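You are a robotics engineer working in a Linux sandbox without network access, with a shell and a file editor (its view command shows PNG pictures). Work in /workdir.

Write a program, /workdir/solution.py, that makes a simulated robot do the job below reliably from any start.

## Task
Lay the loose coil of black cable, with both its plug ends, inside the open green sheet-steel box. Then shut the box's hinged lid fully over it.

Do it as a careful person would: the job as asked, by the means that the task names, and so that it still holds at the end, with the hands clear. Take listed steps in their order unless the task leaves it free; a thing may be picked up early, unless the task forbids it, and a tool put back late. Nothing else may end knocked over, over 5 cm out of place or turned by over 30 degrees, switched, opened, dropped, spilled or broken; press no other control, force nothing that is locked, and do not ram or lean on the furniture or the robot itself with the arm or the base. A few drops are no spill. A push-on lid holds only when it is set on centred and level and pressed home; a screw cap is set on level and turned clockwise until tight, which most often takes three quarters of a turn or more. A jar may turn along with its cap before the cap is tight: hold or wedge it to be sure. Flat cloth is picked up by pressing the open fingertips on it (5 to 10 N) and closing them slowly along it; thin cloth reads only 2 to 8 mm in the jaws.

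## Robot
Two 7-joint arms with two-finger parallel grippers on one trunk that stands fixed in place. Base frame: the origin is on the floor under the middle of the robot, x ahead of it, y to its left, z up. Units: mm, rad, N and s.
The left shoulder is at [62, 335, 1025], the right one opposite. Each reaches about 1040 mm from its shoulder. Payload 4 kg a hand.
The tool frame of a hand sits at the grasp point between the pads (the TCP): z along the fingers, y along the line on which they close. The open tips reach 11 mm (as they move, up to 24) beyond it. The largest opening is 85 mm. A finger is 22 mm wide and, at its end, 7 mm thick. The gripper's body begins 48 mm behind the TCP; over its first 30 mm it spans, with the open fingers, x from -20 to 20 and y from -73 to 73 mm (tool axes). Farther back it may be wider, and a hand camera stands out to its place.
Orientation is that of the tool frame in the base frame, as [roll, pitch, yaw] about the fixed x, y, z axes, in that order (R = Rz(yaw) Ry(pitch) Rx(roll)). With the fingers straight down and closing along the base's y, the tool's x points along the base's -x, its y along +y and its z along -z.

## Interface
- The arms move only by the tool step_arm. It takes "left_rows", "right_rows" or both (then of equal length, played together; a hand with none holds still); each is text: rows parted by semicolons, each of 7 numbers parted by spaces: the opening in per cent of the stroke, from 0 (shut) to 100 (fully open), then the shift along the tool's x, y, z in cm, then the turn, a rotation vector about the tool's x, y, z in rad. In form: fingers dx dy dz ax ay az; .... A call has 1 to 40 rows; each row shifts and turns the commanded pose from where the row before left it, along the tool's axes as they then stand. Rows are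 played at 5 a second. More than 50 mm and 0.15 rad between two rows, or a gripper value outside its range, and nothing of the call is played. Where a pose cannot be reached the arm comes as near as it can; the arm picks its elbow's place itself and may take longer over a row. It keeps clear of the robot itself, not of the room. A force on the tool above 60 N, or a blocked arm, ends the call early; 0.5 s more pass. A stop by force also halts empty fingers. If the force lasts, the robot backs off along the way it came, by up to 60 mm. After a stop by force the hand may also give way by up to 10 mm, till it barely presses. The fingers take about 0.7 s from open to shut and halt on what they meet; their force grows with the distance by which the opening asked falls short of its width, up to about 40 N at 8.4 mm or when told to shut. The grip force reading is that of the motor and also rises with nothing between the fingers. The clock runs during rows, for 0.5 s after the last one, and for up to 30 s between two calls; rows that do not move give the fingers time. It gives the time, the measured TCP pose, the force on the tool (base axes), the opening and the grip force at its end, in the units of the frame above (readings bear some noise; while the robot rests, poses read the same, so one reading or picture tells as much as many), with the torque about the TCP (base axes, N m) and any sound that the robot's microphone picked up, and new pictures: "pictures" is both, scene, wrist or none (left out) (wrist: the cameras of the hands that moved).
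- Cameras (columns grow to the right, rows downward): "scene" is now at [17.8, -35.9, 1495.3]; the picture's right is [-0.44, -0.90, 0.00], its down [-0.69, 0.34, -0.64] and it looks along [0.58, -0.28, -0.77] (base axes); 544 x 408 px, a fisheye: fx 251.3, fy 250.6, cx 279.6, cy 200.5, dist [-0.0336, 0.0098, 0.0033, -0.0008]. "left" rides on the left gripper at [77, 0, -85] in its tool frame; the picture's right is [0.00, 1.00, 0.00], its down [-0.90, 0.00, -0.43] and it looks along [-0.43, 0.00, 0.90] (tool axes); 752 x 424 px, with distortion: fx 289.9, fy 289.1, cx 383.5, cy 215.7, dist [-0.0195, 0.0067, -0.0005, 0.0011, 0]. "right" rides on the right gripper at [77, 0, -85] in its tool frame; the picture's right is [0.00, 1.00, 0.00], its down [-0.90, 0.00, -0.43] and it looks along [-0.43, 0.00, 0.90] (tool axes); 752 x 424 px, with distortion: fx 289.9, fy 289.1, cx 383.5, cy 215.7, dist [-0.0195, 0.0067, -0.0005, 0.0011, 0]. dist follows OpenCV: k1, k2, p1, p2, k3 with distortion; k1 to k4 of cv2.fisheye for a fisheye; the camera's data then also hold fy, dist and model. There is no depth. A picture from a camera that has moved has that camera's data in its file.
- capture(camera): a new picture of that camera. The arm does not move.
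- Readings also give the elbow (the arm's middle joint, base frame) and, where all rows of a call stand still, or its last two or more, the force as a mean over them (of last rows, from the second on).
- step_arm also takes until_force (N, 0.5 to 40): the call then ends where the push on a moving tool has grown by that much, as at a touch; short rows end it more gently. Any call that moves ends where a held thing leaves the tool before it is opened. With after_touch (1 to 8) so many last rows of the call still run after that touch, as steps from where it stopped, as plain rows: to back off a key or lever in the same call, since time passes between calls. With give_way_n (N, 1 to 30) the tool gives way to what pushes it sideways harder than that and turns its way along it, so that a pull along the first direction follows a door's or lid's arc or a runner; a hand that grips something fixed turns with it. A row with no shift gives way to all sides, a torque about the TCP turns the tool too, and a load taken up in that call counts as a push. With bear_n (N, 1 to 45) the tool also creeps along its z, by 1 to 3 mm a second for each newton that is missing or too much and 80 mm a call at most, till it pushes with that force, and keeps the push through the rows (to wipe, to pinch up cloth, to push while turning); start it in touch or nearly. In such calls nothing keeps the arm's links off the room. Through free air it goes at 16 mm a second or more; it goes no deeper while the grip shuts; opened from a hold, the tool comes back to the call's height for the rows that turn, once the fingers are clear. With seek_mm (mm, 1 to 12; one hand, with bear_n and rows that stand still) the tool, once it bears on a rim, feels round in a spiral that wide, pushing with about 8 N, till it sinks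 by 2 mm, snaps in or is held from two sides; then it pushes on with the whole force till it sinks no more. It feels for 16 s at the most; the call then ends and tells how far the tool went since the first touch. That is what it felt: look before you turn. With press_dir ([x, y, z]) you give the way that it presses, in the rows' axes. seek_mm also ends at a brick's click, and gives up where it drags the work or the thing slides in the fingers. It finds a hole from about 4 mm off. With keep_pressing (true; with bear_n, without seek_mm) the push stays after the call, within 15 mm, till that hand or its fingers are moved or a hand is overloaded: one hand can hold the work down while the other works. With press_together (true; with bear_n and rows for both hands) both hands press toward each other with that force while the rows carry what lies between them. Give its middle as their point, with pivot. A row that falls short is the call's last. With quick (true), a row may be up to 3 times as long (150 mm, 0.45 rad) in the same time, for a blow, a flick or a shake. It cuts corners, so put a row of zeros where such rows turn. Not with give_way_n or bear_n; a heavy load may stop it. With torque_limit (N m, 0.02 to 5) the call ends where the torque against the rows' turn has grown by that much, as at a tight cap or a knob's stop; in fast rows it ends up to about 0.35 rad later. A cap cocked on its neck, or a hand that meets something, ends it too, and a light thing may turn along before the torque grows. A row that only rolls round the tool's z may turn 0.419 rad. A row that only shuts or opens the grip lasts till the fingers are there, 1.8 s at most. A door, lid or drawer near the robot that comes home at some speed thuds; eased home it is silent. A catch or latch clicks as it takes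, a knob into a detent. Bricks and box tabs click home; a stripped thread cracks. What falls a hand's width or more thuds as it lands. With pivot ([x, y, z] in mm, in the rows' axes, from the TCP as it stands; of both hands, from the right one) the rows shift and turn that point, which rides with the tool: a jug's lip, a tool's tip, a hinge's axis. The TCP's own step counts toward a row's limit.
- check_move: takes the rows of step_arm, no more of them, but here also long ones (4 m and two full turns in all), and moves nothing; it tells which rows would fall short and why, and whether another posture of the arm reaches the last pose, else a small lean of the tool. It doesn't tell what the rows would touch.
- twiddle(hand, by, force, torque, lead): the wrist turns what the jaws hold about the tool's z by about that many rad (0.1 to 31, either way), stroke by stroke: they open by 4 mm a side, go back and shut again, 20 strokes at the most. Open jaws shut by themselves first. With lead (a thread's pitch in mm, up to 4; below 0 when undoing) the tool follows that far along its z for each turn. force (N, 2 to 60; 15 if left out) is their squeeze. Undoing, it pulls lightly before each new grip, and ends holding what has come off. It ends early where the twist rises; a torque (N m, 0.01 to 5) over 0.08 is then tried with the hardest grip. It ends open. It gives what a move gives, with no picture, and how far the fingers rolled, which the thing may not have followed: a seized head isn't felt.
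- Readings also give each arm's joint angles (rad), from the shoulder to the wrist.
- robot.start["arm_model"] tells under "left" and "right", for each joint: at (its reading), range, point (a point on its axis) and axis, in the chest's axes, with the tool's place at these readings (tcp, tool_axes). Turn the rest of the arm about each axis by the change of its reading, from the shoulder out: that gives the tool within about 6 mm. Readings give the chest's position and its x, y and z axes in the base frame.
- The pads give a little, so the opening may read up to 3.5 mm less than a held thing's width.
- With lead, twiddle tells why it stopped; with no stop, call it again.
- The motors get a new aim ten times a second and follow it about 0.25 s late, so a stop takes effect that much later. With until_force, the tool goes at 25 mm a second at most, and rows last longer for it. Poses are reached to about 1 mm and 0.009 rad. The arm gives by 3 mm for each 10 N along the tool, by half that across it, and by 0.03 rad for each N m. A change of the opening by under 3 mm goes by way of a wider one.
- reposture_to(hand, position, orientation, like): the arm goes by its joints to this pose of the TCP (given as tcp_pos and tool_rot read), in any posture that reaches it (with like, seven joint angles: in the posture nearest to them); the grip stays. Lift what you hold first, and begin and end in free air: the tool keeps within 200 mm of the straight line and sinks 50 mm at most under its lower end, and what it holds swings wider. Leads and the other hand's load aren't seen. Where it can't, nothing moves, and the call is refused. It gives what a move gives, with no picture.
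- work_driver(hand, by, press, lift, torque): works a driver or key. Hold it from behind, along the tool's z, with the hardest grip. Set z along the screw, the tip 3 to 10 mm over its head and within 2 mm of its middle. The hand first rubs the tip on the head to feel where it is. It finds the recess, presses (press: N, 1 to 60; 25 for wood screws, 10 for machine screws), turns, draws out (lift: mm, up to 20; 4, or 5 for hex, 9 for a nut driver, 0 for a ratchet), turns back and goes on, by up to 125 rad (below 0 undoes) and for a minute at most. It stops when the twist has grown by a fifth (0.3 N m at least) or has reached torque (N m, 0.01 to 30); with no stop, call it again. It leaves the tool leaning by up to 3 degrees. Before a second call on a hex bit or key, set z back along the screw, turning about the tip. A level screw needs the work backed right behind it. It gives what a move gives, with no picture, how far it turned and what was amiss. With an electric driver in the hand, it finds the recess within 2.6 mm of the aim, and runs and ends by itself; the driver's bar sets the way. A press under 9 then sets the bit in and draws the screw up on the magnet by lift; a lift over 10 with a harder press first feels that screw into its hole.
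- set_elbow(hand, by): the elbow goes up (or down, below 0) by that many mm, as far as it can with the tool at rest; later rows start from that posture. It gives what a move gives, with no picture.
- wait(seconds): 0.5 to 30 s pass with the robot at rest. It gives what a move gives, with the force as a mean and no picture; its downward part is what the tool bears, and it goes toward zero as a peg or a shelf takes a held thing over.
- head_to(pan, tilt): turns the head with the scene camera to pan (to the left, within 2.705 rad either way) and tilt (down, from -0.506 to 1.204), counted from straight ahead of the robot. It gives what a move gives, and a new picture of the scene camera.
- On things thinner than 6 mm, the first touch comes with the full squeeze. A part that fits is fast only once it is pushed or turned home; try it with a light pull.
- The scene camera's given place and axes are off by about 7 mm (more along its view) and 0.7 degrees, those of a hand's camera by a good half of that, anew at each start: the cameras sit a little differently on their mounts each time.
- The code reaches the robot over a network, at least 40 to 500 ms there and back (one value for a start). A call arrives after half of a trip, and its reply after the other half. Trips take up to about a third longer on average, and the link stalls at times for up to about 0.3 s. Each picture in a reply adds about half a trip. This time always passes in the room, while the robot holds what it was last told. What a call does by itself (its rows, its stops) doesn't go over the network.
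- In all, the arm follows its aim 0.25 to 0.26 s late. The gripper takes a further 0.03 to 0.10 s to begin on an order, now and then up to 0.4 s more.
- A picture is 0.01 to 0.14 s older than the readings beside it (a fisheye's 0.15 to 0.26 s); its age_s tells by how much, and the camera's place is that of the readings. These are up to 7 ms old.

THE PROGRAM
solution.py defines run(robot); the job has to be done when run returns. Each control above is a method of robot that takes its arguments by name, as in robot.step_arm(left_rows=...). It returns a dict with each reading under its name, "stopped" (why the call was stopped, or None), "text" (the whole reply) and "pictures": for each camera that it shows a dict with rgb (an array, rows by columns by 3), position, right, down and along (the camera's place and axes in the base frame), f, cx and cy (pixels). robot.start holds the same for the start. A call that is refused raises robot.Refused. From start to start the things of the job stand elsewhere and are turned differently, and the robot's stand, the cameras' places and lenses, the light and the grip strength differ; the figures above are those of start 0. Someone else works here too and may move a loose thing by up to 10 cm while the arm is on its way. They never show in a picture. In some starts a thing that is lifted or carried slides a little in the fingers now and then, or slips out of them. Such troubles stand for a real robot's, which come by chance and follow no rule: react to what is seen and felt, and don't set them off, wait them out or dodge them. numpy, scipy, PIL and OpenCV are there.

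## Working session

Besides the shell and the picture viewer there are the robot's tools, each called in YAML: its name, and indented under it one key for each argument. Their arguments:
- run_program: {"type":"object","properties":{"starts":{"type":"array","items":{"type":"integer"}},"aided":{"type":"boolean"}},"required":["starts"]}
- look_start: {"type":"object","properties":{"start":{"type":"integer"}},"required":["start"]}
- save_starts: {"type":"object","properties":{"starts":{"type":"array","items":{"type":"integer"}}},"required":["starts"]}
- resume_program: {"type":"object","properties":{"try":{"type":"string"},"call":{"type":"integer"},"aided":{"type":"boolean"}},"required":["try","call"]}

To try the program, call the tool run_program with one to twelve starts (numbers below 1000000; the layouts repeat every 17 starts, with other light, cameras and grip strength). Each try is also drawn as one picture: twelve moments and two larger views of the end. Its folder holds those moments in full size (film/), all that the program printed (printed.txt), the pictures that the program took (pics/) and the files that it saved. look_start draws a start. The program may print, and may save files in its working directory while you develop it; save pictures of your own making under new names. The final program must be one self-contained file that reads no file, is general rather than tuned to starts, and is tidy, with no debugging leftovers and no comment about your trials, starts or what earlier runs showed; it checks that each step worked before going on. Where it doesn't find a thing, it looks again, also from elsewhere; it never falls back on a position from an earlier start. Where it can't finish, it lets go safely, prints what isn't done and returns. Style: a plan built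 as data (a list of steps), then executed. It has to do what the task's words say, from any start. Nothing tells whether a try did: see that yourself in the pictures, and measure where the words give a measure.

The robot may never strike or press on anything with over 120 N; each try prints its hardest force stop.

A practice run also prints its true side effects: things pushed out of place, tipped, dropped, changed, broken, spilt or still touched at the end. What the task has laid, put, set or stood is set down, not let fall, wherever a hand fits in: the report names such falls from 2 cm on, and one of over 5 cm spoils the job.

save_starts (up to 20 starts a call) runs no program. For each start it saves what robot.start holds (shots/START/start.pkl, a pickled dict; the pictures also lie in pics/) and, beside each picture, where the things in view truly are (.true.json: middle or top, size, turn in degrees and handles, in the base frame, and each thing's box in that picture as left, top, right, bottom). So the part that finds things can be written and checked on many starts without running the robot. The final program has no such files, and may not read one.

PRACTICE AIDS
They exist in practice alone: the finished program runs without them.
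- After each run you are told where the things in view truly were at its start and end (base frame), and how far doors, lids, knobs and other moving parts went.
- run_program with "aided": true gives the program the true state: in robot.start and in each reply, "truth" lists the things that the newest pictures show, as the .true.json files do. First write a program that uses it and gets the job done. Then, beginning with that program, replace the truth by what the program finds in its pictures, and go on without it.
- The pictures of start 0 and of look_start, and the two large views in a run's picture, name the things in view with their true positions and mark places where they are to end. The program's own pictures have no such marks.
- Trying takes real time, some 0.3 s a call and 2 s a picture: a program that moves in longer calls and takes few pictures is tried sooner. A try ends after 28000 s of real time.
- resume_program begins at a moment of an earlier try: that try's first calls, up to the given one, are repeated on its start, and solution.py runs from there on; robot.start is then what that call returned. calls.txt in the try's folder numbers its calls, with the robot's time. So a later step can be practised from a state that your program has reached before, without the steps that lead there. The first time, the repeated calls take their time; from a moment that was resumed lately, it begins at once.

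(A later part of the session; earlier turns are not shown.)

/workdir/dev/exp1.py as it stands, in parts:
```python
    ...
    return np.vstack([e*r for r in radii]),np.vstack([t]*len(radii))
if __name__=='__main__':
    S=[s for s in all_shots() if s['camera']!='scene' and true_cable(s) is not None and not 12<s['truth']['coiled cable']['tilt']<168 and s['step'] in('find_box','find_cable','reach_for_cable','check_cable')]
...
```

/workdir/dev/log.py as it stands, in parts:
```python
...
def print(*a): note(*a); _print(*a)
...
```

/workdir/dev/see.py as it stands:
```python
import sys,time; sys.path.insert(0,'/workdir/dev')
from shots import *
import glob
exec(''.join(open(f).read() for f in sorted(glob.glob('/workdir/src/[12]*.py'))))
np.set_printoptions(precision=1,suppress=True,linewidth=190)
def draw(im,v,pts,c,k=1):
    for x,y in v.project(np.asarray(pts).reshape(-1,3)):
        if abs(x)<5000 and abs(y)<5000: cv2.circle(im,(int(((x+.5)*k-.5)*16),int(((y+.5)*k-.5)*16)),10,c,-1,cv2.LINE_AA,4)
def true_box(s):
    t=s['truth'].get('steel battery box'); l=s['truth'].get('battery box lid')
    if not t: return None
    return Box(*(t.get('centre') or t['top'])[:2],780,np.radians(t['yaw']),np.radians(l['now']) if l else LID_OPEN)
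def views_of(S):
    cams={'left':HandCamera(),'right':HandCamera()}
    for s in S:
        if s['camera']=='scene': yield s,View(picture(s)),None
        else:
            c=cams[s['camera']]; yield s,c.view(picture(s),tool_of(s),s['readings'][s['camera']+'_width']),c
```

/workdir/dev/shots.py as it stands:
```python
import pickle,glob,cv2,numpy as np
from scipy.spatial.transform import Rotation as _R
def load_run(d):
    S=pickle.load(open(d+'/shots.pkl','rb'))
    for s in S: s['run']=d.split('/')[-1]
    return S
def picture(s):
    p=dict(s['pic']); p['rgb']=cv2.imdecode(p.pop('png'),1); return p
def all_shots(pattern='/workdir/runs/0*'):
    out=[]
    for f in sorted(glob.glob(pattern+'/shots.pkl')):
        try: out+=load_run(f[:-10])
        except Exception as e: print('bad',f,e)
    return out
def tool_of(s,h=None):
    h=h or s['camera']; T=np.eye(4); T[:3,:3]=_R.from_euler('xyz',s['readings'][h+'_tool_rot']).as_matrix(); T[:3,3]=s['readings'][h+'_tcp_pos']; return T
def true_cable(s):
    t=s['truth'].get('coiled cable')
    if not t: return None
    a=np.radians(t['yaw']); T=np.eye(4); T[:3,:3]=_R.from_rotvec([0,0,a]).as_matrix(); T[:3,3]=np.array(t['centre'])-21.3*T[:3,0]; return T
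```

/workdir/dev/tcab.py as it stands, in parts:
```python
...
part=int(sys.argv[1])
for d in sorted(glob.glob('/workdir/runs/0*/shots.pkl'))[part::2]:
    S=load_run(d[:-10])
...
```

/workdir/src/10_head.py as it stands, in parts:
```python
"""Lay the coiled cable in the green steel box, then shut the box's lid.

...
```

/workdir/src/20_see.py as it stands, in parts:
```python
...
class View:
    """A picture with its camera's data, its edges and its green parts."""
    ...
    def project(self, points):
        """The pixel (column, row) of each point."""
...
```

```bash
sleep 30; cat /tmp/o0 /tmp/o1 > /tmp/all; python - <<'E'
import re,numpy as np
rows=[]
for l in open('/tmp/all'):
    m=re.match(r'(\S+) (\d+) (\S+) tilt (\d+) d (\d+) err \[(.*?)\] (\S+) (\w+) sc (\S+) (\S+) free (\S+) (\S+) t(\d+) dz(\S+) false (\S+) (\S+) (\S+)s',l)
    if not m: print(l.strip()); continue
    g=m.groups(); e=np.array(g[5].split(),float); tl=int(g[3])
    bad=np.linalg.norm(e)>7 or abs(float(g[6]))>7 or 12<tl<168
    if bad or float(g[8])+float(g[9])<0.45 or float(g[14])+float(g[15])>0.4: print(l.strip())
    if not bad: rows.append((g[2],int(g[4]),*e,float(g[6]),*map(float,g[8:])))
import collections
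np.set_printoptions(precision=2,suppress=True,linewidth=200)
for st in sorted(set(r[0] for r in rows)):
    a=np.array([r[1:] for r in rows if r[0]==st]); print(st,len(a),'d ex ey yaw coil plug fcoil fplug tilt dz falsec falsep t'); print(np.percentile(a,[0,50,100],axis=0))
E
```

```text
008_start2 2 find_box tilt 0 d 508 err [  83.5 -265.6] 172.9 up sc 0.29 0.26 free 0.04 0.84 t52 dz-24 false 0.25 0.26 1.6s
008_start2 3 find_box tilt 0 d 630 err [-159.3 -326.9] -66.0 DN sc 0.30 0.21 free 0.24 0.56 t55 dz52 false 0.31 0.26 2.0s
008_start2 7 find_box tilt 0 d 527 err [4.2 0.4] -3.2 up sc 0.40 0.41 free 0.43 0.42 t4 dz16 false 0.24 0.19 2.0s
008_start2 16 find_cable tilt 0 d 315 err [4.9 0.1] -0.7 up sc 0.58 0.45 free 0.63 0.43 t23 dz8 false 0.22 0.27 2.1s
008_start2 20 reach_for_cable tilt 0 d 195 err [ 6.1 -0.5] -1.3 up sc 0.64 0.58 free 0.72 0.58 t5 dz8 false 0.23 0.18 1.6s
008_start2 32 find_cable tilt 0 d 342 err [ 3.6 -3. ] 0.2 DN sc 0.60 0.33 free 0.65 0.31 t16 dz22 false 0.26 0.24 1.7s
008_start2 51 check_cable tilt 0 d 275 err [5.1 0.8] -0.9 up sc 0.57 0.44 free 0.66 0.43 t10 dz11 false 0.28 0.23 2.0s
008_start4 2 find_box tilt 0 d 425 err [-0.5  3.9] -0.5 up sc 0.62 0.39 free 0.66 0.38 t13 dz-0 false 0.25 0.38 1.7s
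008_start4 3 find_box tilt 0 d 573 err [0.6 1.4] -0.3 up sc 0.53 0.33 free 0.57 0.35 t8 dz34 false 0.21 0.28 2.1s
008_start4 7 find_box tilt 0 d 446 err [ 4.1 -0.4] -0.9 up sc 0.53 0.41 free 0.59 0.43 t3 dz12 false 0.22 0.30 2.0s
008_start4 11 reach_for_cable tilt 0 d 194 err [ 1.1 -1.5] -3.1 DN sc 0.63 0.44 free 0.66 0.48 t4 dz7 false 0.18 0.24 1.3s
008_start4 20 find_cable tilt 0 d 410 err [ 1.2 -1. ] -0.7 up sc 0.60 0.37 free 0.62 0.38 t9 dz21 false 0.29 0.23 2.3s
008_start4 39 check_cable tilt 0 d 271 err [ 4.3 -1.9] -0.8 DN sc 0.59 0.35 free 0.67 0.33 t12 dz21 false 0.21 0.29 1.5s
009_start10 2 find_box tilt 0 d 544 err [4.7 5.2] 6.7 DN sc 0.46 0.33 free 0.46 0.33 t3 dz-1 false 0.34 0.16 2.0s
009_start10 3 find_box tilt 0 d 566 err [ 0.2 -0.5] 12.2 DN sc 0.43 0.33 free 0.46 0.36 t13 dz7 false 0.28 0.23 2.1s
009_start10 8 find_box tilt 0 d 472 err [ 4.1 -1.2] 0.8 up sc 0.54 0.37 free 0.58 0.38 t3 dz1 false 0.20 0.29 1.7s
009_start10 14 pinch_cable tilt 0 d 185 err [ 3.8 -0.4] -0.7 up sc 0.59 0.62 free 0.66 0.61 t1 dz4 false 0.13 0.29 1.4s
009_start10 21 find_cable tilt 0 d 310 err [4.3 0.2] -0.3 up sc 0.54 0.58 free 0.60 0.57 t2 dz7 false 0.24 0.20 2.0s
009_start10 40 check_cable tilt 0 d 272 err [ 3.2 -1.2] -0.1 up sc 0.58 0.51 free 0.65 0.52 t5 dz16 false 0.18 0.26 1.8s
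009_start12 2 find_box tilt 0 d 506 err [1.9 4.4] 0.3 up sc 0.47 0.36 free 0.48 0.36 t7 dz-27 false 0.27 0.28 2.1s
009_start12 3 find_box tilt 0 d 604 err [-177.4 -150.7] -119.1 up sc 0.28 0.22 free 0.05 0.85 t73 dz5 false 0.31 0.20 2.1s
009_start12 7 find_box tilt 0 d 446 err [1.9 0.8] 0.5 up sc 0.48 0.41 free 0.52 0.44 t6 dz28 false 0.23 0.21 1.5s
009_start12 29 check_cable tilt 0 d 275 err [-2.4  5.1] 152.8 up sc 0.61 0.06 free 0.63 0.07 t16 dz17 false 0.25 0.26 1.7s
009_start14 2 find_box tilt 0 d 443 err [2.8 2.1] -1.2 up sc 0.51 0.34 free 0.52 0.35 t3 dz14 false 0.33 0.17 1.9s
009_start14 3 find_box tilt 0 d 652 err [4.4 2.2] 1.1 up sc 0.42 0.32 free 0.47 0.32 t7 dz32 false 0.30 0.27 2.3s
009_start14 8 find_box tilt 0 d 508 err [0.8 3.1] 10.5 DN sc 0.52 0.52 free 0.53 0.57 t8 dz18 false 0.19 0.23 1.8s
009_start14 12 reach_for_cable tilt 0 d 204 err [ 5.  -2.2] 0.7 up sc 0.58 0.50 free 0.62 0.53 t1 dz5 false 0.15 0.27 1.3s
009_start14 14 pinch_cable tilt 0 d 139 err [2.8 8.6] 4.2 up sc 0.57 0.57 free 0.66 0.57 t3 dz5 false 0.18 0.14 1.4s
009_start14 21 find_cable tilt 0 d 297 err [ 5.1 -0.7] -0.3 up sc 0.55 0.55 free 0.60 0.54 t14 dz15 false 0.27 0.19 2.0s
009_start16 2 find_box tilt 0 d 496 err [6.2 0.3] -2.3 up sc 0.51 0.38 free 0.53 0.37 t9 dz5 false 0.27 0.27 1.6s
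009_start16 3 find_box tilt 0 d 535 err [3.9 2.4] -0.8 up sc 0.52 0.38 free 0.57 0.40 t7 dz27 false 0.25 0.24 1.9s
009_start16 7 find_box tilt 0 d 432 err [4.  1.2] -0.6 up sc 0.53 0.49 free 0.58 0.50 t6 dz4 false 0.22 0.30 2.0s
009_start16 11 pinch_cable tilt 0 d 123 err [ 6.2 -4. ] 0.9 up sc 0.49 0.61 free 0.54 0.61 t4 dz0 false 0.08 0.21 1.1s
009_start16 18 find_cable tilt 0 d 281 err [5.3 1. ] 0.2 up sc 0.62 0.58 free 0.67 0.58 t23 dz6 false 0.20 0.27 1.8s
009_start16 37 check_cable tilt 0 d 263 err [ 4.  -2.4] 1.0 up sc 0.55 0.26 free 0.62 0.25 t7 dz7 false 0.21 0.28 1.2s
009_start6 2 find_box tilt 0 d 456 err [4.6 2.6] -0.6 up sc 0.57 0.41 free 0.61 0.41 t13 dz21 false 0.24 0.27 1.8s
009_start6 3 find_box tilt 0 d 516 err [6.9 1.4] -1.8 up sc 0.52 0.39 free 0.57 0.38 t10 dz14 false 0.29 0.22 1.9s
009_start6 7 find_box tilt 0 d 495 err [5.1 1.3] -10.2 DN sc 0.53 0.42 free 0.55 0.43 t2 dz13 false 0.22 0.21 1.9s
009_start6 26 check_cable tilt 0 d 266 err [ 2.9 -1.5] -0.7 DN sc 0.60 0.44 free 0.66 0.43 t10 dz20 false 0.24 0.23 2.0s
009_start8 2 find_box tilt 0 d 473 err [7.1 1.7] -1.6 up sc 0.54 0.43 free 0.57 0.43 t14 dz34 false 0.28 0.32 2.0s
009_start8 3 find_box tilt 0 d 554 err [7.3 6.5] -1.6 up sc 0.52 0.38 free 0.55 0.38 t4 dz20 false 0.21 0.28 2.0s
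009_start8 7 find_box tilt 0 d 429 err [0.8 4.8] 0.5 DN sc 0.59 0.35 free 0.60 0.34 t2 dz-2 false 0.20 0.26 2.1s
009_start8 9 reach_for_cable tilt 0 d 195 err [5.5 2.7] -0.5 up sc 0.56 0.54 free 0.65 0.54 t3 dz7 false 0.32 0.10 1.5s
009_start8 11 pinch_cable tilt 0 d 180 err [-3.2  7.1] 2.1 DN sc 0.31 0.41 free 0.34 0.41 t3 dz-15 false 0.23 0.13 1.4s
009_start8 20 find_cable tilt 0 d 308 err [3.3 3.7] 0.1 DN sc 0.55 0.33 free 0.59 0.33 t6 dz10 false 0.23 0.26 2.4s
009_start8 41 check_cable tilt 0 d 270 err [ 4.7 -1. ] -1.1 up sc 0.58 0.47 free 0.65 0.48 t7 dz18 false 0.20 0.29 1.7s
010_start18 2 _run tilt 0 d 446 err [  3.5 -10.9] 8.1 DN sc 0.56 0.28 free 0.56 0.30 t35 dz14 false 0.25 0.31 2.1s
010_start18 3 _run tilt 0 d 694 err [  5.7 -11.4] 3.6 up sc 0.45 0.29 free 0.44 0.31 t6 dz5 false 0.44 0.29 2.0s
010_start18 7 _run tilt 0 d 551 err [0.2 0.2] -0.2 up sc 0.37 0.38 free 0.46 0.38 t6 dz15 false 0.24 0.19 1.9s
010_start18 11 _run tilt 0 d 197 err [ 4.6 -1.9] 2.5 up sc 0.55 0.51 free 0.65 0.50 t9 dz5 false 0.16 0.25 1.3s
010_start18 22 _run tilt 180 d 388 err [-302.6  -58.9] -135.5 up sc 0.22 0.25 free 0.23 0.34 t45 dz17 false 0.21 0.21 1.6s
010_start18 24 _run tilt 180 d 427 err [  71.  -178.1] -15.4 DN sc 0.29 0.19 free 0.34 0.17 t8 dz7 false 0.23 0.25 2.0s
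010_start18 26 _run tilt 180 d 467 err [-52.1  58.6] -64.1 up sc 0.19 0.42 free 0.22 0.57 t12 dz9 false 0.32 0.22 1.9s
010_start18 28 _run tilt 180 d 345 err [-117.8 -239.9] 49.4 DN sc 0.25 0.36 free 0.04 0.92 t39 dz-32 false 0.24 0.35 1.6s
010_start18 32 _run tilt 180 d 303 err [2.  0.7] -0.3 DN sc 0.45 0.49 free 0.47 0.51 t3 dz8 false 0.19 0.36 1.8s
010_start18 34 _run tilt 180 d 196 err [-2.9 10.5] 1.7 DN sc 0.48 0.35 free 0.52 0.55 t5 dz1 false 0.15 0.25 1.3s
010_start18 45 _run tilt 180 d 302 err [2.5 1.5] -1.1 DN sc 0.47 0.49 free 0.49 0.51 t3 dz9 false 0.26 0.28 1.8s
010_start18 49 _run tilt 180 d 153 err [1.5 4.3] 7.0 DN sc 0.42 0.31 free 0.47 0.57 t3 dz6 false 0.13 0.28 1.2s
010_start18 58 _run tilt 180 d 302 err [ 1.6 -0.5] -7.8 up sc 0.47 0.32 free 0.48 0.36 t14 dz11 false 0.19 0.35 1.7s
010_start18 62 _run tilt 180 d 154 err [ 5.5 -1.2] 1.4 DN sc 0.39 0.60 free 0.47 0.58 t3 dz7 false 0.14 0.28 1.0s
010_start18 72 _run tilt 180 d 254 err [ 6.7 -0. ] 6.8 up sc 0.52 0.37 free 0.55 0.46 t43 dz-22 false 0.21 0.24 1.4s
010_start18 74 _run tilt 180 d 305 err [4.3 0.4] 5.3 up sc 0.52 0.27 free 0.55 0.35 t7 dz-38 false 0.23 0.22 1.5s
010_start18 76 _run tilt 180 d 308 err [ 5.9 -2. ] 1.1 DN sc 0.47 0.49 free 0.52 0.49 t2 dz8 false 0.22 0.27 1.5s
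010_start18 80 _run tilt 180 d 269 err [ 3.9 -1. ] 1.9 DN sc 0.52 0.29 free 0.56 0.27 t3 dz-10 false 0.26 0.36 1.7s
010_start18 84 _run tilt 180 d 305 err [ 5.7 -0.1] 1.2 DN sc 0.49 0.45 free 0.53 0.46 t12 dz11 false 0.23 0.32 1.7s
010_start18 100 _run tilt 180 d 308 err [3.9 1.8] -2.4 DN sc 0.47 0.47 free 0.52 0.48 t23 dz9 false 0.23 0.34 1.6s
010_start18 102 _run tilt 180 d 204 err [3.9 0.9] 0.7 up sc 0.52 0.31 free 0.59 0.31 t6 dz5 false 0.20 0.26 1.3s
010_start18 113 _run tilt 180 d 309 err [3.8 1.6] -2.2 DN sc 0.51 0.46 free 0.52 0.49 t13 dz11 false 0.23 0.34 1.9s
010_start18 115 _run tilt 180 d 204 err [ 4.4 -1.6] 0.7 DN sc 0.55 0.50 free 0.59 0.54 t7 dz5 false 0.25 0.22 1.3s
010_start18 126 _run tilt 180 d 309 err [3.7 0.5] -0.3 up sc 0.48 0.34 free 0.52 0.38 t15 dz23 false 0.23 0.32 1.9s
010_start20 2 _run tilt 0 d 434 err [5.6 1.4] -0.5 up sc 0.51 0.38 free 0.58 0.38 t20 dz44 false 0.25 0.27 1.9s
010_start20 3 _run tilt 0 d 566 err [6.  9.5] 23.5 up sc 0.55 0.28 free 0.59 0.32 t28 dz19 false 0.25 0.27 2.1s
010_start20 7 _run tilt 0 d 480 err [-0.7  2.8] 0.3 up sc 0.58 0.24 free 0.57 0.27 t5 dz-7 false 0.19 0.25 2.0s
010_start20 11 _run tilt 0 d 195 err [ 3.9 -1. ] -2.0 DN sc 0.65 0.46 free 0.68 0.46 t3 dz6 false 0.12 0.32 1.3s
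010_start20 13 _run tilt 0 d 153 err [ 5.2 -0.5] -0.1 up sc 0.47 0.61 free 0.49 0.61 t2 dz5 false 0.10 0.33 1.3s
010_start20 23 _run tilt 0 d 214 err [5.  0.4] -1.8 up sc 0.26 0.50 free 0.27 0.50 t2 dz3 false 0.18 0.24 1.5s
010_start20 25 _run tilt 0 d 288 err [ 4.  -1.3] -0.6 up sc 0.24 0.51 free 0.25 0.51 t6 dz8 false 0.27 0.24 1.9s
010_start20 27 _run tilt 0 d 283 err [ 4.1 -1. ] -1.0 up sc 0.33 0.49 free 0.32 0.49 t2 dz-6 false 0.20 0.34 1.5s
010_start20 31 _run tilt 0 d 304 err [300.8 -62.9] 119.8 DN sc 0.23 0.43 free 0.00 0.85 t28 dz-20 false 0.20 0.45 1.7s
010_start20 33 _run tilt 0 d 291 err [ 0.7 -1.9] 0.4 up sc 0.24 0.49 free 0.25 0.49 t10 dz11 false 0.27 0.21 1.7s
010_start20 35 _run tilt 0 d 299 err [ 0.1 -1.8] 0.7 up sc 0.23 0.43 free 0.23 0.45 t11 dz16 false 0.23 0.27 1.7s
010_start20 37 _run tilt 0 d 300 err [ 0.5 -1.7] 0.3 up sc 0.23 0.46 free 0.24 0.47 t12 dz13 false 0.23 0.21 1.9s
010_start20 39 _run tilt 0 d 299 err [ 1.1 -1.3] 0.3 up sc 0.23 0.44 free 0.24 0.46 t13 dz10 false 0.21 0.27 1.8s
010_start20 41 _run tilt 0 d 299 err [-0.1 -1.2] 0.3 up sc 0.23 0.44 free 0.23 0.45 t12 dz20 false 0.22 0.27 1.7s
010_start20 43 _run tilt 0 d 300 err [ 1.6 -1.3] 0.5 up sc 0.24 0.44 free 0.25 0.46 t12 dz15 false 0.22 0.27 1.8s
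010_start20 45 _run tilt 0 d 299 err [ 0.4 -1.3] 0.2 up sc 0.23 0.42 free 0.24 0.44 t11 dz14 false 0.23 0.26 1.9s
010_start23 2 _run tilt 0 d 419 err [2.9 1.7] -0.2 up sc 0.58 0.45 free 0.62 0.44 t12 dz19 false 0.26 0.29 2.2s
010_start23 3 _run tilt 0 d 557 err [-4.7 -2.3] -1.1 DN sc 0.47 0.30 free 0.50 0.29 t8 dz9 false 0.22 0.29 1.9s
010_start23 7 _run tilt 0 d 485 err [ 2.9 -6.5] -0.8 up sc 0.53 0.54 free 0.56 0.54 t1 dz12 false 0.21 0.19 2.0s
010_start23 18 _run tilt 0 d 280 err [6.5 1.1] 0.2 up sc 0.64 0.59 free 0.67 0.58 t12 dz10 false 0.34 0.15 1.8s
010_start23 31 _run tilt 64 d 164 err [29.8 12.9] 25.0 up sc 0.28 0.26 free 0.40 0.27 t52 dz16 false 0.20 0.17 1.5s
010_start23 33 _run tilt 64 d 242 err [ 25.7 356. ] 109.7 up sc 0.31 0.16 free 0.17 0.49 t35 dz-12 false 0.33 0.14 1.8s
010_start23 35 _run tilt 64 d 246 err [ 23.1 292.8] 162.8 DN sc 0.36 0.21 free 0.37 0.23 t6 dz13 false 0.20 0.33 1.5s
010_start23 39 _run tilt 64 d 211 err [183.4 255.5] -12.9 DN sc 0.22 0.49 free 0.01 0.85 t35 dz9 false 0.55 0.13 1.7s
010_start27 2 _run tilt 0 d 536 err [5.5 5.3] 3.6 DN sc 0.46 0.36 free 0.47 0.38 t15 dz-21 false 0.22 0.25 2.2s
010_start27 3 _run tilt 0 d 654 err [-216.5  158.1] 174.2 up sc 0.22 0.27 free 0.24 0.29 t8 dz35 false 0.21 0.29 2.1s
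010_start27 7 _run tilt 0 d 468 err [ 9.8 -6.7] 1.5 DN sc 0.54 0.31 free 0.54 0.33 t4 dz8 false 0.20 0.28 2.0s
010_start27 11 _run tilt 0 d 192 err [3.6 2.8] -0.7 up sc 0.56 0.60 free 0.63 0.57 t4 dz6 false 0.18 0.25 1.6s
010_start27 23 _run tilt 47 d 180 err [14.8 13.8] 20.2 DN sc 0.46 0.09 free 0.54 0.23 t62 dz5 false 0.20 0.18 1.4s
010_start27 25 _run tilt 47 d 263 err [ 69.3 -64.5] -28.8 up sc 0.23 0.24 free 0.26 0.26 t27 dz-17 false 0.19 0.24 1.8s
010_start27 27 _run tilt 47 d 271 err [24.8 -8.2] 54.7 DN sc 0.29 0.22 free 0.24 0.57 t44 dz11 false 0.18 0.32 1.6s
010_start27 31 _run tilt 47 d 220 err [24.2  3.3] 1.3 DN sc 0.60 0.19 free 0.65 0.40 t43 dz33 false 0.26 0.42 1.6s
010_start33 2 _run tilt 0 d 482 err [5.  3.2] -1.9 up sc 0.54 0.36 free 0.55 0.34 t6 dz2 false 0.27 0.26 2.0s
010_start33 3 _run tilt 0 d 485 err [7.3 0.6] -0.5 up sc 0.52 0.42 free 0.59 0.42 t6 dz23 false 0.27 0.24 1.9s
010_start33 7 _run tilt 0 d 442 err [6. 2.] -0.6 up sc 0.52 0.48 free 0.59 0.49 t9 dz3 false 0.19 0.29 2.0s
010_start33 9 _run tilt 0 d 201 err [0.6 1.3] 1.2 DN sc 0.62 0.37 free 0.63 0.41 t4 dz3 false 0.14 0.27 1.3s
010_start33 22 _run tilt 0 d 298 err [ 4.  -0.4] 0.9 up sc 0.60 0.46 free 0.66 0.43 t17 dz0 false 0.19 0.23 1.8s
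010_start33 24 _run tilt 0 d 282 err [1.9 0.4] -0.2 DN sc 0.68 0.39 free 0.69 0.39 t2 dz4 false 0.21 0.38 1.7s
010_start33 28 _run tilt 0 d 271 err [-2.3  2.6] -3.5 up sc 0.66 0.16 free 0.67 0.19 t19 dz3 false 0.21 0.49 1.8s
010_start33 30 _run tilt 0 d 309 err [2.7 1.1] 1.0 up sc 0.57 0.51 free 0.62 0.51 t10 dz10 false 0.23 0.21 1.8s
010_start33 34 _run tilt 0 d 158 err [4.2 1.3] -69.8 up sc 0.31 0.14 free 0.43 0.16 t18 dz4 false 0.19 0.15 1.3s
010_start33 43 _run tilt 0 d 224 err [1.2 0.4] -1.0 DN sc 0.70 0.18 free 0.71 0.18 t4 dz-3 false 0.18 0.27 1.6s
010_start33 45 _run tilt 0 d 311 err [4.7 1.1] -1.2 up sc 0.61 0.40 free 0.66 0.39 t7 dz16 false 0.20 0.22 1.8s
010_start33 47 _run tilt 0 d 306 err [3.8 0.3] -4.9 DN sc 0.63 0.34 free 0.66 0.34 t3 dz10 false 0.20 0.35 1.9s
010_start33 51 _run tilt 0 d 261 err [ 4.9 -2.8] -0.6 up sc 0.60 0.54 free 0.68 0.51 t10 dz-6 false 0.19 0.45 1.8s
010_start33 53 _run tilt 0 d 300 err [ 4.7 -1.9] -0.6 up sc 0.59 0.46 free 0.68 0.44 t16 dz1 false 0.21 0.24 1.9s
010_start33 57 _run tilt 0 d 202 err [4.5 2.2] -1.8 up sc 0.59 0.57 free 0.69 0.55 t7 dz10 false 0.29 0.21 1.3s
010_start33 68 _run tilt 0 d 224 err [ 4.7 -0.1] 0.3 up sc 0.29 0.57 free 0.29 0.57 t3 dz-5 false 0.23 0.18 1.4s
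010_start33 70 _run tilt 0 d 298 err [5.3 1. ] -0.1 up sc 0.28 0.50 free 0.27 0.52 t17 dz-15 false 0.21 0.25 1.9s
010_start33 72 _run tilt 0 d 286 err [4.7 3.4] -0.7 up sc 0.34 0.40 free 0.36 0.42 t8 dz-4 false 0.20 0.36 1.7s
010_start33 76 _run tilt 0 d 313 err [ 69.3 262. ] 122.6 DN sc 0.26 0.38 free 0.01 0.89 t36 dz-8 false 0.22 0.36 1.7s
008_start3 2 find_box tilt 0 d 463 err [2.7 4.7] -1.4 up sc 0.53 0.43 free 0.56 0.41 t18 dz30 false 0.21 0.32 1.9s
008_start3 3 find_box tilt 0 d 585 err [-0.4  5.6] 9.8 DN sc 0.53 0.35 free 0.54 0.43 t70 dz-7 false 0.24 0.31 1.5s
008_start3 7 find_box tilt 0 d 483 err [-3.8  0.2] 1.7 DN sc 0.56 0.28 free 0.57 0.30 t3 dz-7 false 0.23 0.20 1.6s
008_start3 26 check_cable tilt 0 d 275 err [6.  0.8] -1.4 up sc 0.52 0.47 free 0.59 0.48 t6 dz18 false 0.23 0.23 1.9s
008_start5 2 find_box tilt 0 d 459 err [3.8 0.9] -1.6 up sc 0.44 0.40 free 0.46 0.41 t13 dz26 false 0.28 0.26 2.1s
008_start5 3 find_box tilt 0 d 628 err [2.  4.3] 9.0 up sc 0.45 0.37 free 0.46 0.44 t12 dz10 false 0.22 0.30 2.1s
008_start5 7 find_box tilt 0 d 498 err [-0.2  3.4] 0.2 up sc 0.49 0.41 free 0.51 0.42 t2 dz10 false 0.22 0.31 1.6s
008_start5 26 check_cable tilt 0 d 274 err [-10.6   2.3] 149.1 up sc 0.60 0.06 free 0.67 0.06 t45 dz-43 false 0.20 0.32 1.6s
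009_start11 2 find_box tilt 0 d 561 err [ -56.7 -230.1] 4.7 up sc 0.29 0.32 free 0.07 0.89 t48 dz24 false 0.50 0.10 1.6s
< truncated lines 131-171 >
....7 up sc 0.29 0.28 free 0.07 0.91 t51 dz26 false 0.24 0.31 1.9s
010_start19 3 _run tilt 0 d 614 err [0.7 1.6] -4.9 DN sc 0.41 0.21 free 0.40 0.26 t17 dz30 false 0.21 0.27 1.8s
010_start19 7 _run tilt 0 d 526 err [ 1.8 -1. ] -0.7 up sc 0.45 0.42 free 0.48 0.42 t2 dz12 false 0.20 0.30 1.9s
010_start19 18 _run tilt 0 d 312 err [ 1.9 -0.3] -2.6 DN sc 0.53 0.36 free 0.55 0.36 t7 dz3 false 0.24 0.44 1.8s
010_start19 20 _run tilt 0 d 188 err [ 3.6 -0.7] 0.1 up sc 0.55 0.45 free 0.61 0.46 t7 dz8 false 0.12 0.29 1.2s
010_start19 31 _run tilt 90 d 167 err [ -6.3 -96.6] -84.6 DN sc 0.25 0.22 free 0.31 0.37 t51 dz-36 false 0.22 0.18 1.3s
010_start19 33 _run tilt 90 d 247 err [ 97.  -21.8] -54.4 DN sc 0.25 0.25 free 0.03 0.89 t57 dz-9 false 0.29 0.22 1.5s
010_start19 35 _run tilt 90 d 256 err [149.1   5.4] -40.4 DN sc 0.26 0.36 free 0.02 0.89 t33 dz12 false 0.21 0.39 1.4s
010_start19 39 _run tilt 90 d 218 err [317.2 -12. ] -70.9 DN sc 0.21 0.50 free 0.19 0.62 t17 dz-1 false 0.24 0.43 1.6s
010_start22 2 _run tilt 0 d 538 err [3.9 2.9] -1.9 up sc 0.36 0.33 free 0.37 0.34 t8 dz14 false 0.23 0.28 2.0s
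010_start22 3 _run tilt 0 d 640 err [6.3 1. ] 9.5 up sc 0.39 0.31 free 0.40 0.33 t13 dz30 false 0.30 0.22 2.0s
010_start22 7 _run tilt 0 d 499 err [5.4 0.6] 0.8 up sc 0.46 0.40 free 0.48 0.43 t2 dz14 false 0.27 0.20 1.8s
010_start22 22 _run tilt 0 d 216 err [1.7 1.5] -1.1 DN sc 0.70 0.43 free 0.72 0.42 t6 dz-3 false 0.23 0.21 1.5s
010_start22 24 _run tilt 0 d 295 err [4.2 1.4] 0.1 up sc 0.57 0.47 free 0.66 0.43 t17 dz-2 false 0.33 0.17 1.9s
010_start22 26 _run tilt 0 d 273 err [3.2 1.6] -0.5 up sc 0.62 0.42 free 0.70 0.41 t4 dz0 false 0.20 0.38 1.5s
010_start22 30 _run tilt 0 d 268 err [4.6 1.1] -0.4 up sc 0.60 0.29 free 0.67 0.28 t12 dz10 false 0.23 0.42 1.7s
010_start22 32 _run tilt 0 d 309 err [5.8 1.6] -0.7 up sc 0.52 0.51 free 0.58 0.50 t13 dz14 false 0.22 0.24 1.6s
010_start22 36 _run tilt 0 d 199 err [2.9 3.4] -178.7 up sc 0.45 0.15 free 0.60 0.14 t17 dz-6 false 0.20 0.15 1.4s
010_start22 38 _run tilt 0 d 156 err [5.3 2.4] -70.3 up sc 0.27 0.20 free 0.34 0.26 t30 dz9 false 0.17 0.19 1.3s
010_start22 47 _run tilt 0 d 300 err [ 3.9 -1.9] 1.3 up sc 0.52 0.45 free 0.60 0.42 t12 dz2 false 0.25 0.31 1.9s
010_start22 49 _run tilt 0 d 200 err [4.6 1.9] 179.6 up sc 0.46 0.15 free 0.62 0.13 t25 dz6 false 0.21 0.14 1.4s
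010_start22 51 _run tilt 0 d 157 err [3.5 2.6] -2.4 up sc 0.26 0.15 free 0.33 0.15 t13 dz3 false 0.17 0.19 1.2s
010_start22 60 _run tilt 0 d 302 err [ 1.5 -0.7] -1.2 DN sc 0.60 0.39 free 0.60 0.39 t3 dz3 false 0.24 0.31 1.8s
010_start22 64 _run tilt 0 d 155 err [-0.4  3.2] -168.1 up sc 0.27 0.14 free 0.31 0.14 t17 dz2 false 0.17 0.21 1.2s
010_start22 73 _run tilt 0 d 301 err [ 1.5 -0.6] -1.8 DN sc 0.58 0.40 free 0.58 0.40 t4 dz6 false 0.24 0.31 1.7s
010_start22 75 _run tilt 0 d 200 err [0.9 2.5] 175.4 up sc 0.46 0.15 free 0.61 0.11 t24 dz2 false 0.21 0.14 1.5s
010_start22 77 _run tilt 0 d 156 err [0.8 3.5] -168.0 up sc 0.29 0.14 free 0.32 0.14 t18 dz0 false 0.14 0.23 1.4s
010_start22 86 _run tilt 0 d 304 err [ 4.3 -0.8] 0.4 up sc 0.56 0.46 free 0.61 0.44 t10 dz7 false 0.25 0.28 1.9s
010_start22 93 _run tilt 0 d 148 err [-150.7   31.3] 10.6 up sc 0.13 0.22 free 0.19 0.22 t36 dz-9 false 0.27 0.16 1.3s
010_start22 102 _run tilt 0 d 293 err [ 3.3 -1.2] -1.8 DN sc 0.61 0.43 free 0.64 0.43 t4 dz9 false 0.21 0.23 1.9s
010_start22 106 _run tilt 0 d 144 err [1.1 2.9] -57.1 up sc 0.30 0.15 free 0.44 0.16 t23 dz8 false 0.11 0.25 1.2s
010_start22 115 _run tilt 180 d 234 err [0.9 3.5] 108.7 DN sc 0.35 0.09 free 0.39 0.10 t13 dz2 false 0.16 0.22 1.5s
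010_start22 117 _run tilt 180 d 316 err [ 6.  -0.8] 0.2 DN sc 0.51 0.36 free 0.59 0.36 t6 dz3 false 0.27 0.21 1.7s
010_start22 119 _run tilt 180 d 329 err [2.8 0.3] -8.9 DN sc 0.45 0.29 free 0.46 0.40 t1 dz8 false 0.21 0.29 1.6s
010_start22 121 _run tilt 180 d 264 err [ 4.5 -2. ] 1.0 DN sc 0.54 0.50 free 0.61 0.47 t7 dz0 false 0.24 0.36 1.7s
010_start22 125 _run tilt 180 d 292 err [3.2 1.7] -0.7 DN sc 0.48 0.42 free 0.52 0.42 t5 dz11 false 0.21 0.25 1.8s
010_start22 140 _run tilt 90 d 239 err [-99.2 -81.2] -103.0 DN sc 0.23 0.21 free 0.23 0.68 t81 dz1 false 0.24 0.19 1.5s
010_start22 142 _run tilt 90 d 300 err [247.1  91.5] 26.6 DN sc 0.30 0.19 free 0.02 0.67 t50 dz13 false 0.28 0.18 1.7s
010_start22 144 _run tilt 90 d 324 err [ 80.2 -41.6] -50.1 up sc 0.21 0.37 free 0.05 0.90 t35 dz26 false 0.20 0.27 1.4s
010_start22 148 _run tilt 90 d 264 err [ -27.5 -412. ] 46.0 up sc 0.25 0.43 free 0.03 0.88 t26 dz-11 false 0.21 0.48 1.7s
010_start25 2 _run tilt 0 d 410 err [3.7 0.4] -0.6 up sc 0.49 0.48 free 0.56 0.47 t18 dz29 false 0.26 0.24 2.0s
010_start25 3 _run tilt 0 d 515 err [2.2 2.8] 10.6 DN sc 0.57 0.30 free 0.59 0.35 t20 dz10 false 0.23 0.28 2.0s
010_start25 8 _run tilt 0 d 424 err [1.7 2.2] -0.0 up sc 0.56 0.42 free 0.61 0.42 t4 dz-3 false 0.22 0.22 1.9s
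010_start25 10 _run tilt 0 d 192 err [1.5 3.8] 0.2 DN sc 0.65 0.40 free 0.69 0.42 t8 dz3 false 0.32 0.11 1.5s
010_start25 21 _run tilt 0 d 217 err [4.6 0.6] 0.5 up sc 0.61 0.57 free 0.72 0.54 t6 dz-4 false 0.22 0.24 1.5s
010_start25 23 _run tilt 0 d 293 err [2.1 2.3] -1.7 DN sc 0.65 0.40 free 0.68 0.39 t9 dz-5 false 0.31 0.22 2.0s
010_start25 25 _run tilt 0 d 283 err [1.5 3.3] -1.2 DN sc 0.68 0.41 free 0.68 0.41 t2 dz5 false 0.21 0.37 1.6s
010_start25 29 _run tilt 0 d 257 err [1.9 0.8] -4.4 up sc 0.66 0.11 free 0.67 0.11 t11 dz-1 false 0.22 0.42 2.0s
010_start25 31 _run tilt 0 d 304 err [6.3 0.2] -0.1 up sc 0.59 0.51 free 0.62 0.51 t10 dz8 false 0.34 0.20 2.1s
010_start25 37 _run tilt 0 d 150 err [-0.3  0.9] -86.9 up sc 0.50 0.17 free 0.53 0.16 t4 dz-2 false 0.20 0.20 1.3s
010_start25 46 _run tilt 0 d 296 err [ 1.1 -0.8] -1.0 DN sc 0.61 0.36 free 0.61 0.38 t1 dz5 false 0.23 0.28 1.8s
010_start25 50 _run tilt 0 d 149 err [0.  1.1] -74.1 DN sc 0.47 0.15 free 0.50 0.21 t13 dz-2 false 0.16 0.17 1.3s
010_start25 59 _run tilt 0 d 294 err [ 1.6 -0.7] -1.6 DN sc 0.63 0.38 free 0.64 0.38 t4 dz6 false 0.22 0.28 1.9s
010_start25 61 _run tilt 0 d 195 err [-0.   1.8] -0.8 DN sc 0.71 0.17 free 0.72 0.17 t3 dz-4 false 0.19 0.22 1.3s
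010_start25 63 _run tilt 0 d 150 err [0.9 0.8] -75.5 up sc 0.47 0.17 free 0.51 0.18 t6 dz-9 false 0.20 0.18 1.2s
010_start25 72 _run tilt 0 d 294 err [ 1.2 -0.6] -1.8 DN sc 0.66 0.39 free 0.65 0.41 t3 dz10 false 0.28 0.20 2.0s
010_start25 76 _run tilt 0 d 149 err [-0.5  0.1] -68.0 up sc 0.23 0.12 free 0.08 0.91 t59 dz9 false 0.13 0.21 1.2s
010_start25 85 _run tilt 0 d 211 err [ 41.5 -44.6] -50.2 DN sc 0.23 0.20 free 0.06 0.57 t60 dz20 false 0.27 0.16 1.4s
010_start25 87 _run tilt 0 d 281 err [5.9 0.4] -1.0 up sc 0.25 0.39 free 0.28 0.36 t21 dz-23 false 0.32 0.21 1.8s
010_start25 89 _run tilt 0 d 272 err [140.8  73.2] -36.5 DN sc 0.19 0.39 free 0.14 0.88 t23 dz14 false 0.22 0.28 1.7s
010_start25 93 _run tilt 0 d 297 err [ 162.  -293.2] 70.2 up sc 0.22 0.41 free 0.03 0.87 t26 dz-17 false 0.19 0.42 1.7s
010_start25 95 _run tilt 0 d 295 err [5.9 2.2] -1.3 up sc 0.25 0.40 free 0.29 0.37 t22 dz30 false 0.24 0.24 1.8s
010_start25 97 _run tilt 0 d 297 err [5.4 5.1] -3.7 up sc 0.27 0.38 free 0.29 0.38 t11 dz12 false 0.21 0.27 1.8s
010_start25 99 _run tilt 0 d 296 err [5.2 5.4] -4.0 up sc 0.27 0.39 free 0.28 0.39 t10 dz15 false 0.25 0.20 1.8s
010_start29 2 _run tilt 0 d 474 err [-2.3 -1.4] 0.2 DN sc 0.54 0.30 free 0.54 0.30 t4 dz-0 false 0.23 0.28 2.0s
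010_start29 3 _run tilt 0 d 617 err [ -8.6 -11.2] 6.0 up sc 0.47 0.07 free 0.46 0.17 t9 dz38 false 0.33 0.17 2.1s
010_start29 7 _run tilt 0 d 444 err [ 3.8 -0.6] 1.3 up sc 0.53 0.39 free 0.57 0.38 t4 dz27 false 0.19 0.26 2.1s
010_start29 23 _run tilt 0 d 239 err [2.9 1. ] -0.6 up sc 0.57 0.55 free 0.59 0.54 t3 dz-10 false 0.19 0.22 1.4s
010_start29 25 _run tilt 0 d 298 err [0.8 0.6] -1.3 DN sc 0.64 0.33 free 0.65 0.33 t9 dz-3 false 0.27 0.21 1.6s
010_start29 27 _run tilt 0 d 292 err [ 3.6 -0.6] -0.6 up sc 0.55 0.52 free 0.62 0.51 t3 dz3 false 0.20 0.38 1.5s
010_start29 31 _run tilt 0 d 257 err [-1.3  1.9] -4.7 up sc 0.65 0.10 free 0.64 0.10 t23 dz-0 false 0.29 0.40 1.8s
010_start29 33 _run tilt 0 d 304 err [ 3.4 -0.5] -0.1 up sc 0.55 0.53 free 0.59 0.53 t15 dz12 false 0.25 0.21 1.5s
010_start29 37 _run tilt 0 d 151 err [0.4 1. ] -95.9 up sc 0.37 0.16 free 0.40 0.24 t27 dz5 false 0.18 0.19 1.2s
010_start29 46 _run tilt 0 d 297 err [ 4.8 -0.2] 0.3 up sc 0.52 0.44 free 0.61 0.42 t14 dz-8 false 0.22 0.26 1.8s
010_start29 48 _run tilt 0 d 194 err [-0.5  3.5] 124.2 DN sc 0.68 0.13 free 0.67 0.18 t33 dz-6 false 0.16 0.22 1.1s
010_start29 50 _run tilt 0 d 150 err [1.7 1.2] -92.6 DN sc 0.34 0.18 free 0.44 0.14 t17 dz3 false 0.17 0.18 1.2s
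010_start29 59 _run tilt 0 d 297 err [ 4.3 -0.5] 1.0 up sc 0.53 0.45 free 0.61 0.42 t12 dz7 false 0.24 0.25 1.7s
010_start29 63 _run tilt 0 d 151 err [0.9 1.2] 110.6 DN sc 0.30 0.16 free 0.42 0.12 t17 dz-2 false 0.16 0.19 1.0s
010_start29 72 _run tilt 0 d 297 err [ 4.4 -0.7] 0.7 up sc 0.54 0.44 free 0.61 0.42 t10 dz4 false 0.20 0.26 1.7s
010_start29 74 _run tilt 0 d 193 err [-0.9  3.1] 124.6 up sc 0.65 0.16 free 0.67 0.18 t11 dz-8 false 0.15 0.18 1.3s
010_start29 76 _run tilt 0 d 151 err [2.  3.6] 112.7 DN sc 0.29 0.18 free 0.43 0.14 t18 dz1 false 0.17 0.18 1.2s
010_start29 85 _run tilt 0 d 297 err [ 5.2 -0.4] 0.3 up sc 0.55 0.47 free 0.62 0.44 t12 dz6 false 0.19 0.31 1.7s
010_start29 87 _run tilt 0 d 194 err [1.4 1.9] 128.5 DN sc 0.62 0.16 free 0.63 0.19 t29 dz-21 false 0.15 0.20 1.3s
010_start29 89 _run tilt 0 d 149 err [5.8 2.1] 114.0 DN sc 0.25 0.17 free 0.35 0.17 t20 dz2 false 0.15 0.20 1.2s
010_start29 98 _run tilt 0 d 297 err [ 2.4 -0.8] -0.6 DN sc 0.60 0.37 free 0.62 0.37 t2 dz8 false 0.22 0.28 1.6s
010_start29 100 _run tilt 0 d 193 err [1.7 1.2] 130.4 up sc 0.55 0.18 free 0.63 0.22 t8 dz-11 false 0.15 0.22 1.4s
010_start29 102 _run tilt 0 d 149 err [0.4 1.3] 104.0 up sc 0.26 0.16 free 0.37 0.17 t25 dz4 false 0.17 0.16 1.2s
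010_start29 111 _run tilt 0 d 297 err [ 2.3 -0.7] -1.0 DN sc 0.63 0.38 free 0.65 0.37 t7 dz-1 false 0.31 0.30 1.7s
010_start29 115 _run tilt 0 d 150 err [-70.7  64.5] -29.9 up sc 0.16 0.18 free 0.03 0.86 t62 dz11 false 0.26 0.18 1.3s
010_start34 2 _run tilt 0 d 433 err [3.5 5.6] -4.7 up sc 0.51 0.43 free 0.51 0.44 t13 dz17 false 0.27 0.27 2.0s
010_start34 3 _run tilt 0 d 584 err [ 0.5 -0.8] -0.9 up sc 0.38 0.37 free 0.41 0.37 t7 dz16 false 0.31 0.29 2.0s
010_start34 7 _run tilt 0 d 509 err [-0.2 -5.2] 9.9 up sc 0.52 0.49 free 0.52 0.53 t6 dz26 false 0.26 0.18 2.1s
010_start34 20 _run tilt 88 d 171 err [-1.2 46. ] 85.5 up sc 0.27 0.27 free 0.38 0.32 t48 dz-42 false 0.24 0.20 1.4s
010_start34 22 _run tilt 0 d 295 err [-198.7 -302.4] -116.8 up sc 0.32 0.20 free 0.20 0.47 t36 dz-15 false 0.20 0.26 1.7s
010_start34 24 _run tilt 0 d 295 err [-91.6 -83.2] 152.5 up sc 0.19 0.36 free -0.00 0.91 t33 dz24 false 0.20 0.34 1.5s
010_start34 28 _run tilt 0 d 308 err [-246.4  -56.8] -121.1 DN sc 0.26 0.43 free 0.15 0.79 t42 dz11 false 0.23 0.44 1.7s
010_start34 30 _run tilt 0 d 300 err [170.9 144.2] 143.7 up sc 0.28 0.20 free 0.00 0.70 t50 dz28 false 0.24 0.23 1.6s
010_start34 34 _run tilt 0 d 192 err [0.2 1.5] 36.5 DN sc 0.41 0.06 free 0.44 0.16 t54 dz-18 false 0.24 0.16 1.4s
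010_start34 36 _run tilt 0 d 148 err [1.6 0.3] 145.9 up sc 0.33 0.11 free 0.34 0.18 t14 dz-0 false 0.10 0.25 1.2s
010_start34 45 _run tilt 0 d 216 err [3.7 0.6] -1.2 up sc 0.59 0.49 free 0.64 0.52 t8 dz9 false 0.21 0.22 1.4s
010_start34 47 _run tilt 0 d 297 err [ 1.4 -0.1] 7.2 DN sc 0.60 0.39 free 0.60 0.40 t9 dz6 false 0.33 0.22 1.8s
010_start34 49 _run tilt 0 d 295 err [ 3.1 -3.9] 1.1 up sc 0.54 0.56 free 0.57 0.57 t3 dz9 false 0.25 0.28 1.3s
010_start34 53 _run tilt 0 d 255 err [2.5 1.9] -0.9 up sc 0.61 0.37 free 0.61 0.38 t13 dz5 false 0.27 0.45 1.2s
010_start34 55 _run tilt 0 d 298 err [3.3 0.7] -1.0 up sc 0.55 0.53 free 0.57 0.53 t6 dz12 false 0.26 0.17 1.8s
010_start34 69 _run tilt 0 d 333 err [3.5 1. ] -0.6 up sc 0.60 0.40 free 0.61 0.39 t8 dz15 false 0.24 0.27 1.9s
010_start34 81 _run tilt 0 d 324 err [3.9 1.5] 6.6 DN sc 0.63 0.39 free 0.64 0.40 t12 dz6 false 0.19 0.32 2.0s
010_start34 83 _run tilt 0 d 192 err [7.  1.9] -0.7 up sc 0.56 0.53 free 0.64 0.50 t1 dz7 false 0.11 0.39 1.5s
010_start34 85 _run tilt 0 d 147 err [7.1 1.3] -0.3 up sc 0.49 0.59 free 0.55 0.57 t2 dz4 false 0.18 0.16 1.3s
010_start34 92 _run tilt 0 d 390 err [6.4 0.4] -0.0 up sc 0.51 0.36 free 0.56 0.38 t12 dz14 false 0.33 0.17 1.7s
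010_start34 96 _run tilt 0 d 148 err [-1.   5.3] -97.2 up sc 0.39 0.13 free 0.42 0.17 t22 dz0 false 0.15 0.12 1.1s
010_start34 105 _run tilt 0 d 296 err [3.6 0.2] 1.3 up sc 0.51 0.40 free 0.62 0.37 t17 dz-10 false 0.24 0.28 1.6s
010_start34 118 _run tilt 0 d 295 err [4.6 2.2] 0.1 up sc 0.52 0.41 free 0.63 0.37 t16 dz-8 false 0.23 0.25 1.6s
010_start34 122 _run tilt 0 d 148 err [1.8 3.5] 110.6 DN sc 0.36 0.13 free 0.45 0.10 t15 dz5 false 0.16 0.10 1.2s
_run 156 d ex ey yaw coil plug fcoil fplug tilt dz falsec falsep t
[[130.    -5.1   -3.9   -4.9    0.23   0.1    0.23   0.1    1.   -38.     0.08   0.11   1.  ]
 [272.     3.6    0.4   -0.35   0.54   0.42   0.59   0.42   6.     5.     0.21   0.24   1.6 ]
 [614.     6.9    5.6    7.     0.71   0.62   0.73   0.61  43.    44.     0.34   0.49   2.2 ]]
check_cable 12 d ex ey yaw coil plug fcoil fplug tilt dz falsec falsep t
[[263.     0.9   -2.4   -2.     0.52   0.18   0.59   0.18   3.     5.     0.18   0.19   1.2 ]
 [270.5    4.05  -0.55  -0.7    0.58   0.45   0.65   0.43   7.    15.5    0.22   0.23   1.7 ]
 [279.     6.     1.8    1.3    0.63   0.51   0.67   0.52  12.    21.     0.32   0.32   2.  ]]
find_box 27 d ex ey yaw coil plug fcoil fplug tilt dz falsec falsep t
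[[407.    -3.8   -2.5   -6.     0.22   0.18   0.02   0.21   2.   -27.     0.2    0.17   1.5 ]
 [472.     3.9    2.    -0.6    0.51   0.38   0.53   0.38   7.    12.     0.24   0.27   1.9 ]
 [652.     6.4    6.     1.7    0.62   0.49   0.66   0.8   44.    35.     0.37   0.38   2.3 ]]
find_cable 15 d ex ey yaw coil plug fcoil fplug tilt dz falsec falsep t
[[281.     1.2   -3.    -1.7    0.52   0.33   0.58   0.31   2.     6.     0.2    0.19   1.5 ]
 [308.     3.6    0.2   -0.3    0.6    0.45   0.63   0.46   9.    10.     0.26   0.25   1.9 ]
 [410.     5.4    3.7    0.7    0.64   0.58   0.68   0.58  28.    22.     0.31   0.32   2.4 ]]
pinch_cable 20 d ex ey yaw coil plug fcoil fplug tilt dz falsec falsep t
[[145.    -0.3   -1.9   -4.3    0.39   0.14   0.44   0.14   1.    -6.     0.08   0.12   0.9 ]
 [151.     2.55  -0.25  -0.7    0.52   0.42   0.54   0.42   3.5    4.5    0.14   0.17   1.3 ]
 [185.     6.5    3.7    5.3    0.59   0.63   0.66   0.61  22.    13.     0.22   0.29   1.5 ]]
reach_for_cable 31 d ex ey yaw coil plug fcoil fplug tilt dz falsec falsep t
[[189.     0.4   -2.8   -3.4    0.53   0.21   0.62   0.25   1.    -7.     0.1    0.1    1.  ]
 [196.     3.3   -0.4   -0.6    0.62   0.5    0.66   0.51   4.     6.     0.16   0.19   1.4 ]
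 [204.     6.8    3.5    1.1    0.7    0.61   0.73   0.6   20.    17.     0.32   0.36   1.6 ]]
```

```bash
cd /workdir; cat > dev/crop.py <<'E'
import sys; sys.path.insert(0,'/workdir/dev')
from see import *
def crop(s,v,at,half=70,k=3,gamma=0.6,over=None):
    im=picture(s)['rgb'][...,::-1].copy(); im=np.clip((im/255.)**gamma*280,0,255).astype(np.uint8)
    im=cv2.resize(im,None,fx=k,fy=k,interpolation=cv2.INTER_CUBIC)
    for pts,c in over or []: draw(im,v,pts,c,k)
    x,y=v.project(at); h=half*k; im=cv2.copyMakeBorder(im,h,h,h,h,0); x=int(np.clip(x,0,752)*k); y=int(np.clip(y,0,424)*k)
    o=im[y:y+2*h,x:x+2*h].copy(); cv2.putText(o,'%s %d'%(s['run'],s['n']),(3,14),0,0.5,(0,255,255)); return o
def save(ims,n=4,f='/tmp/m.png'):
    while len(ims)%n: ims.append(ims[0]*0)
    cv2.imwrite(f,np.vstack([np.hstack(ims[i:i+n]) for i in range(0,len(ims),n)]))
if __name__=='__main__':
    ims=[]
    for a in sys.argv[1:]:
        r,ns=a.split(':'); ns=list(map(int,ns.split(',')))
        for s in load_run('/workdir/runs/'+r):
            if s['n'] in ns:
                v=View(picture(s)); t=s['truth'].get('coiled cable'); ims.append(crop(s,v,np.array(t['centre'])))
    save(ims)
E
python dev/crop.py 009_start12:29 008_start5:26 010_start20:23,25,31 010_start25:85,87,89 010_start18:22,24 010_start34:22,30
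```

```text
(no output)
```

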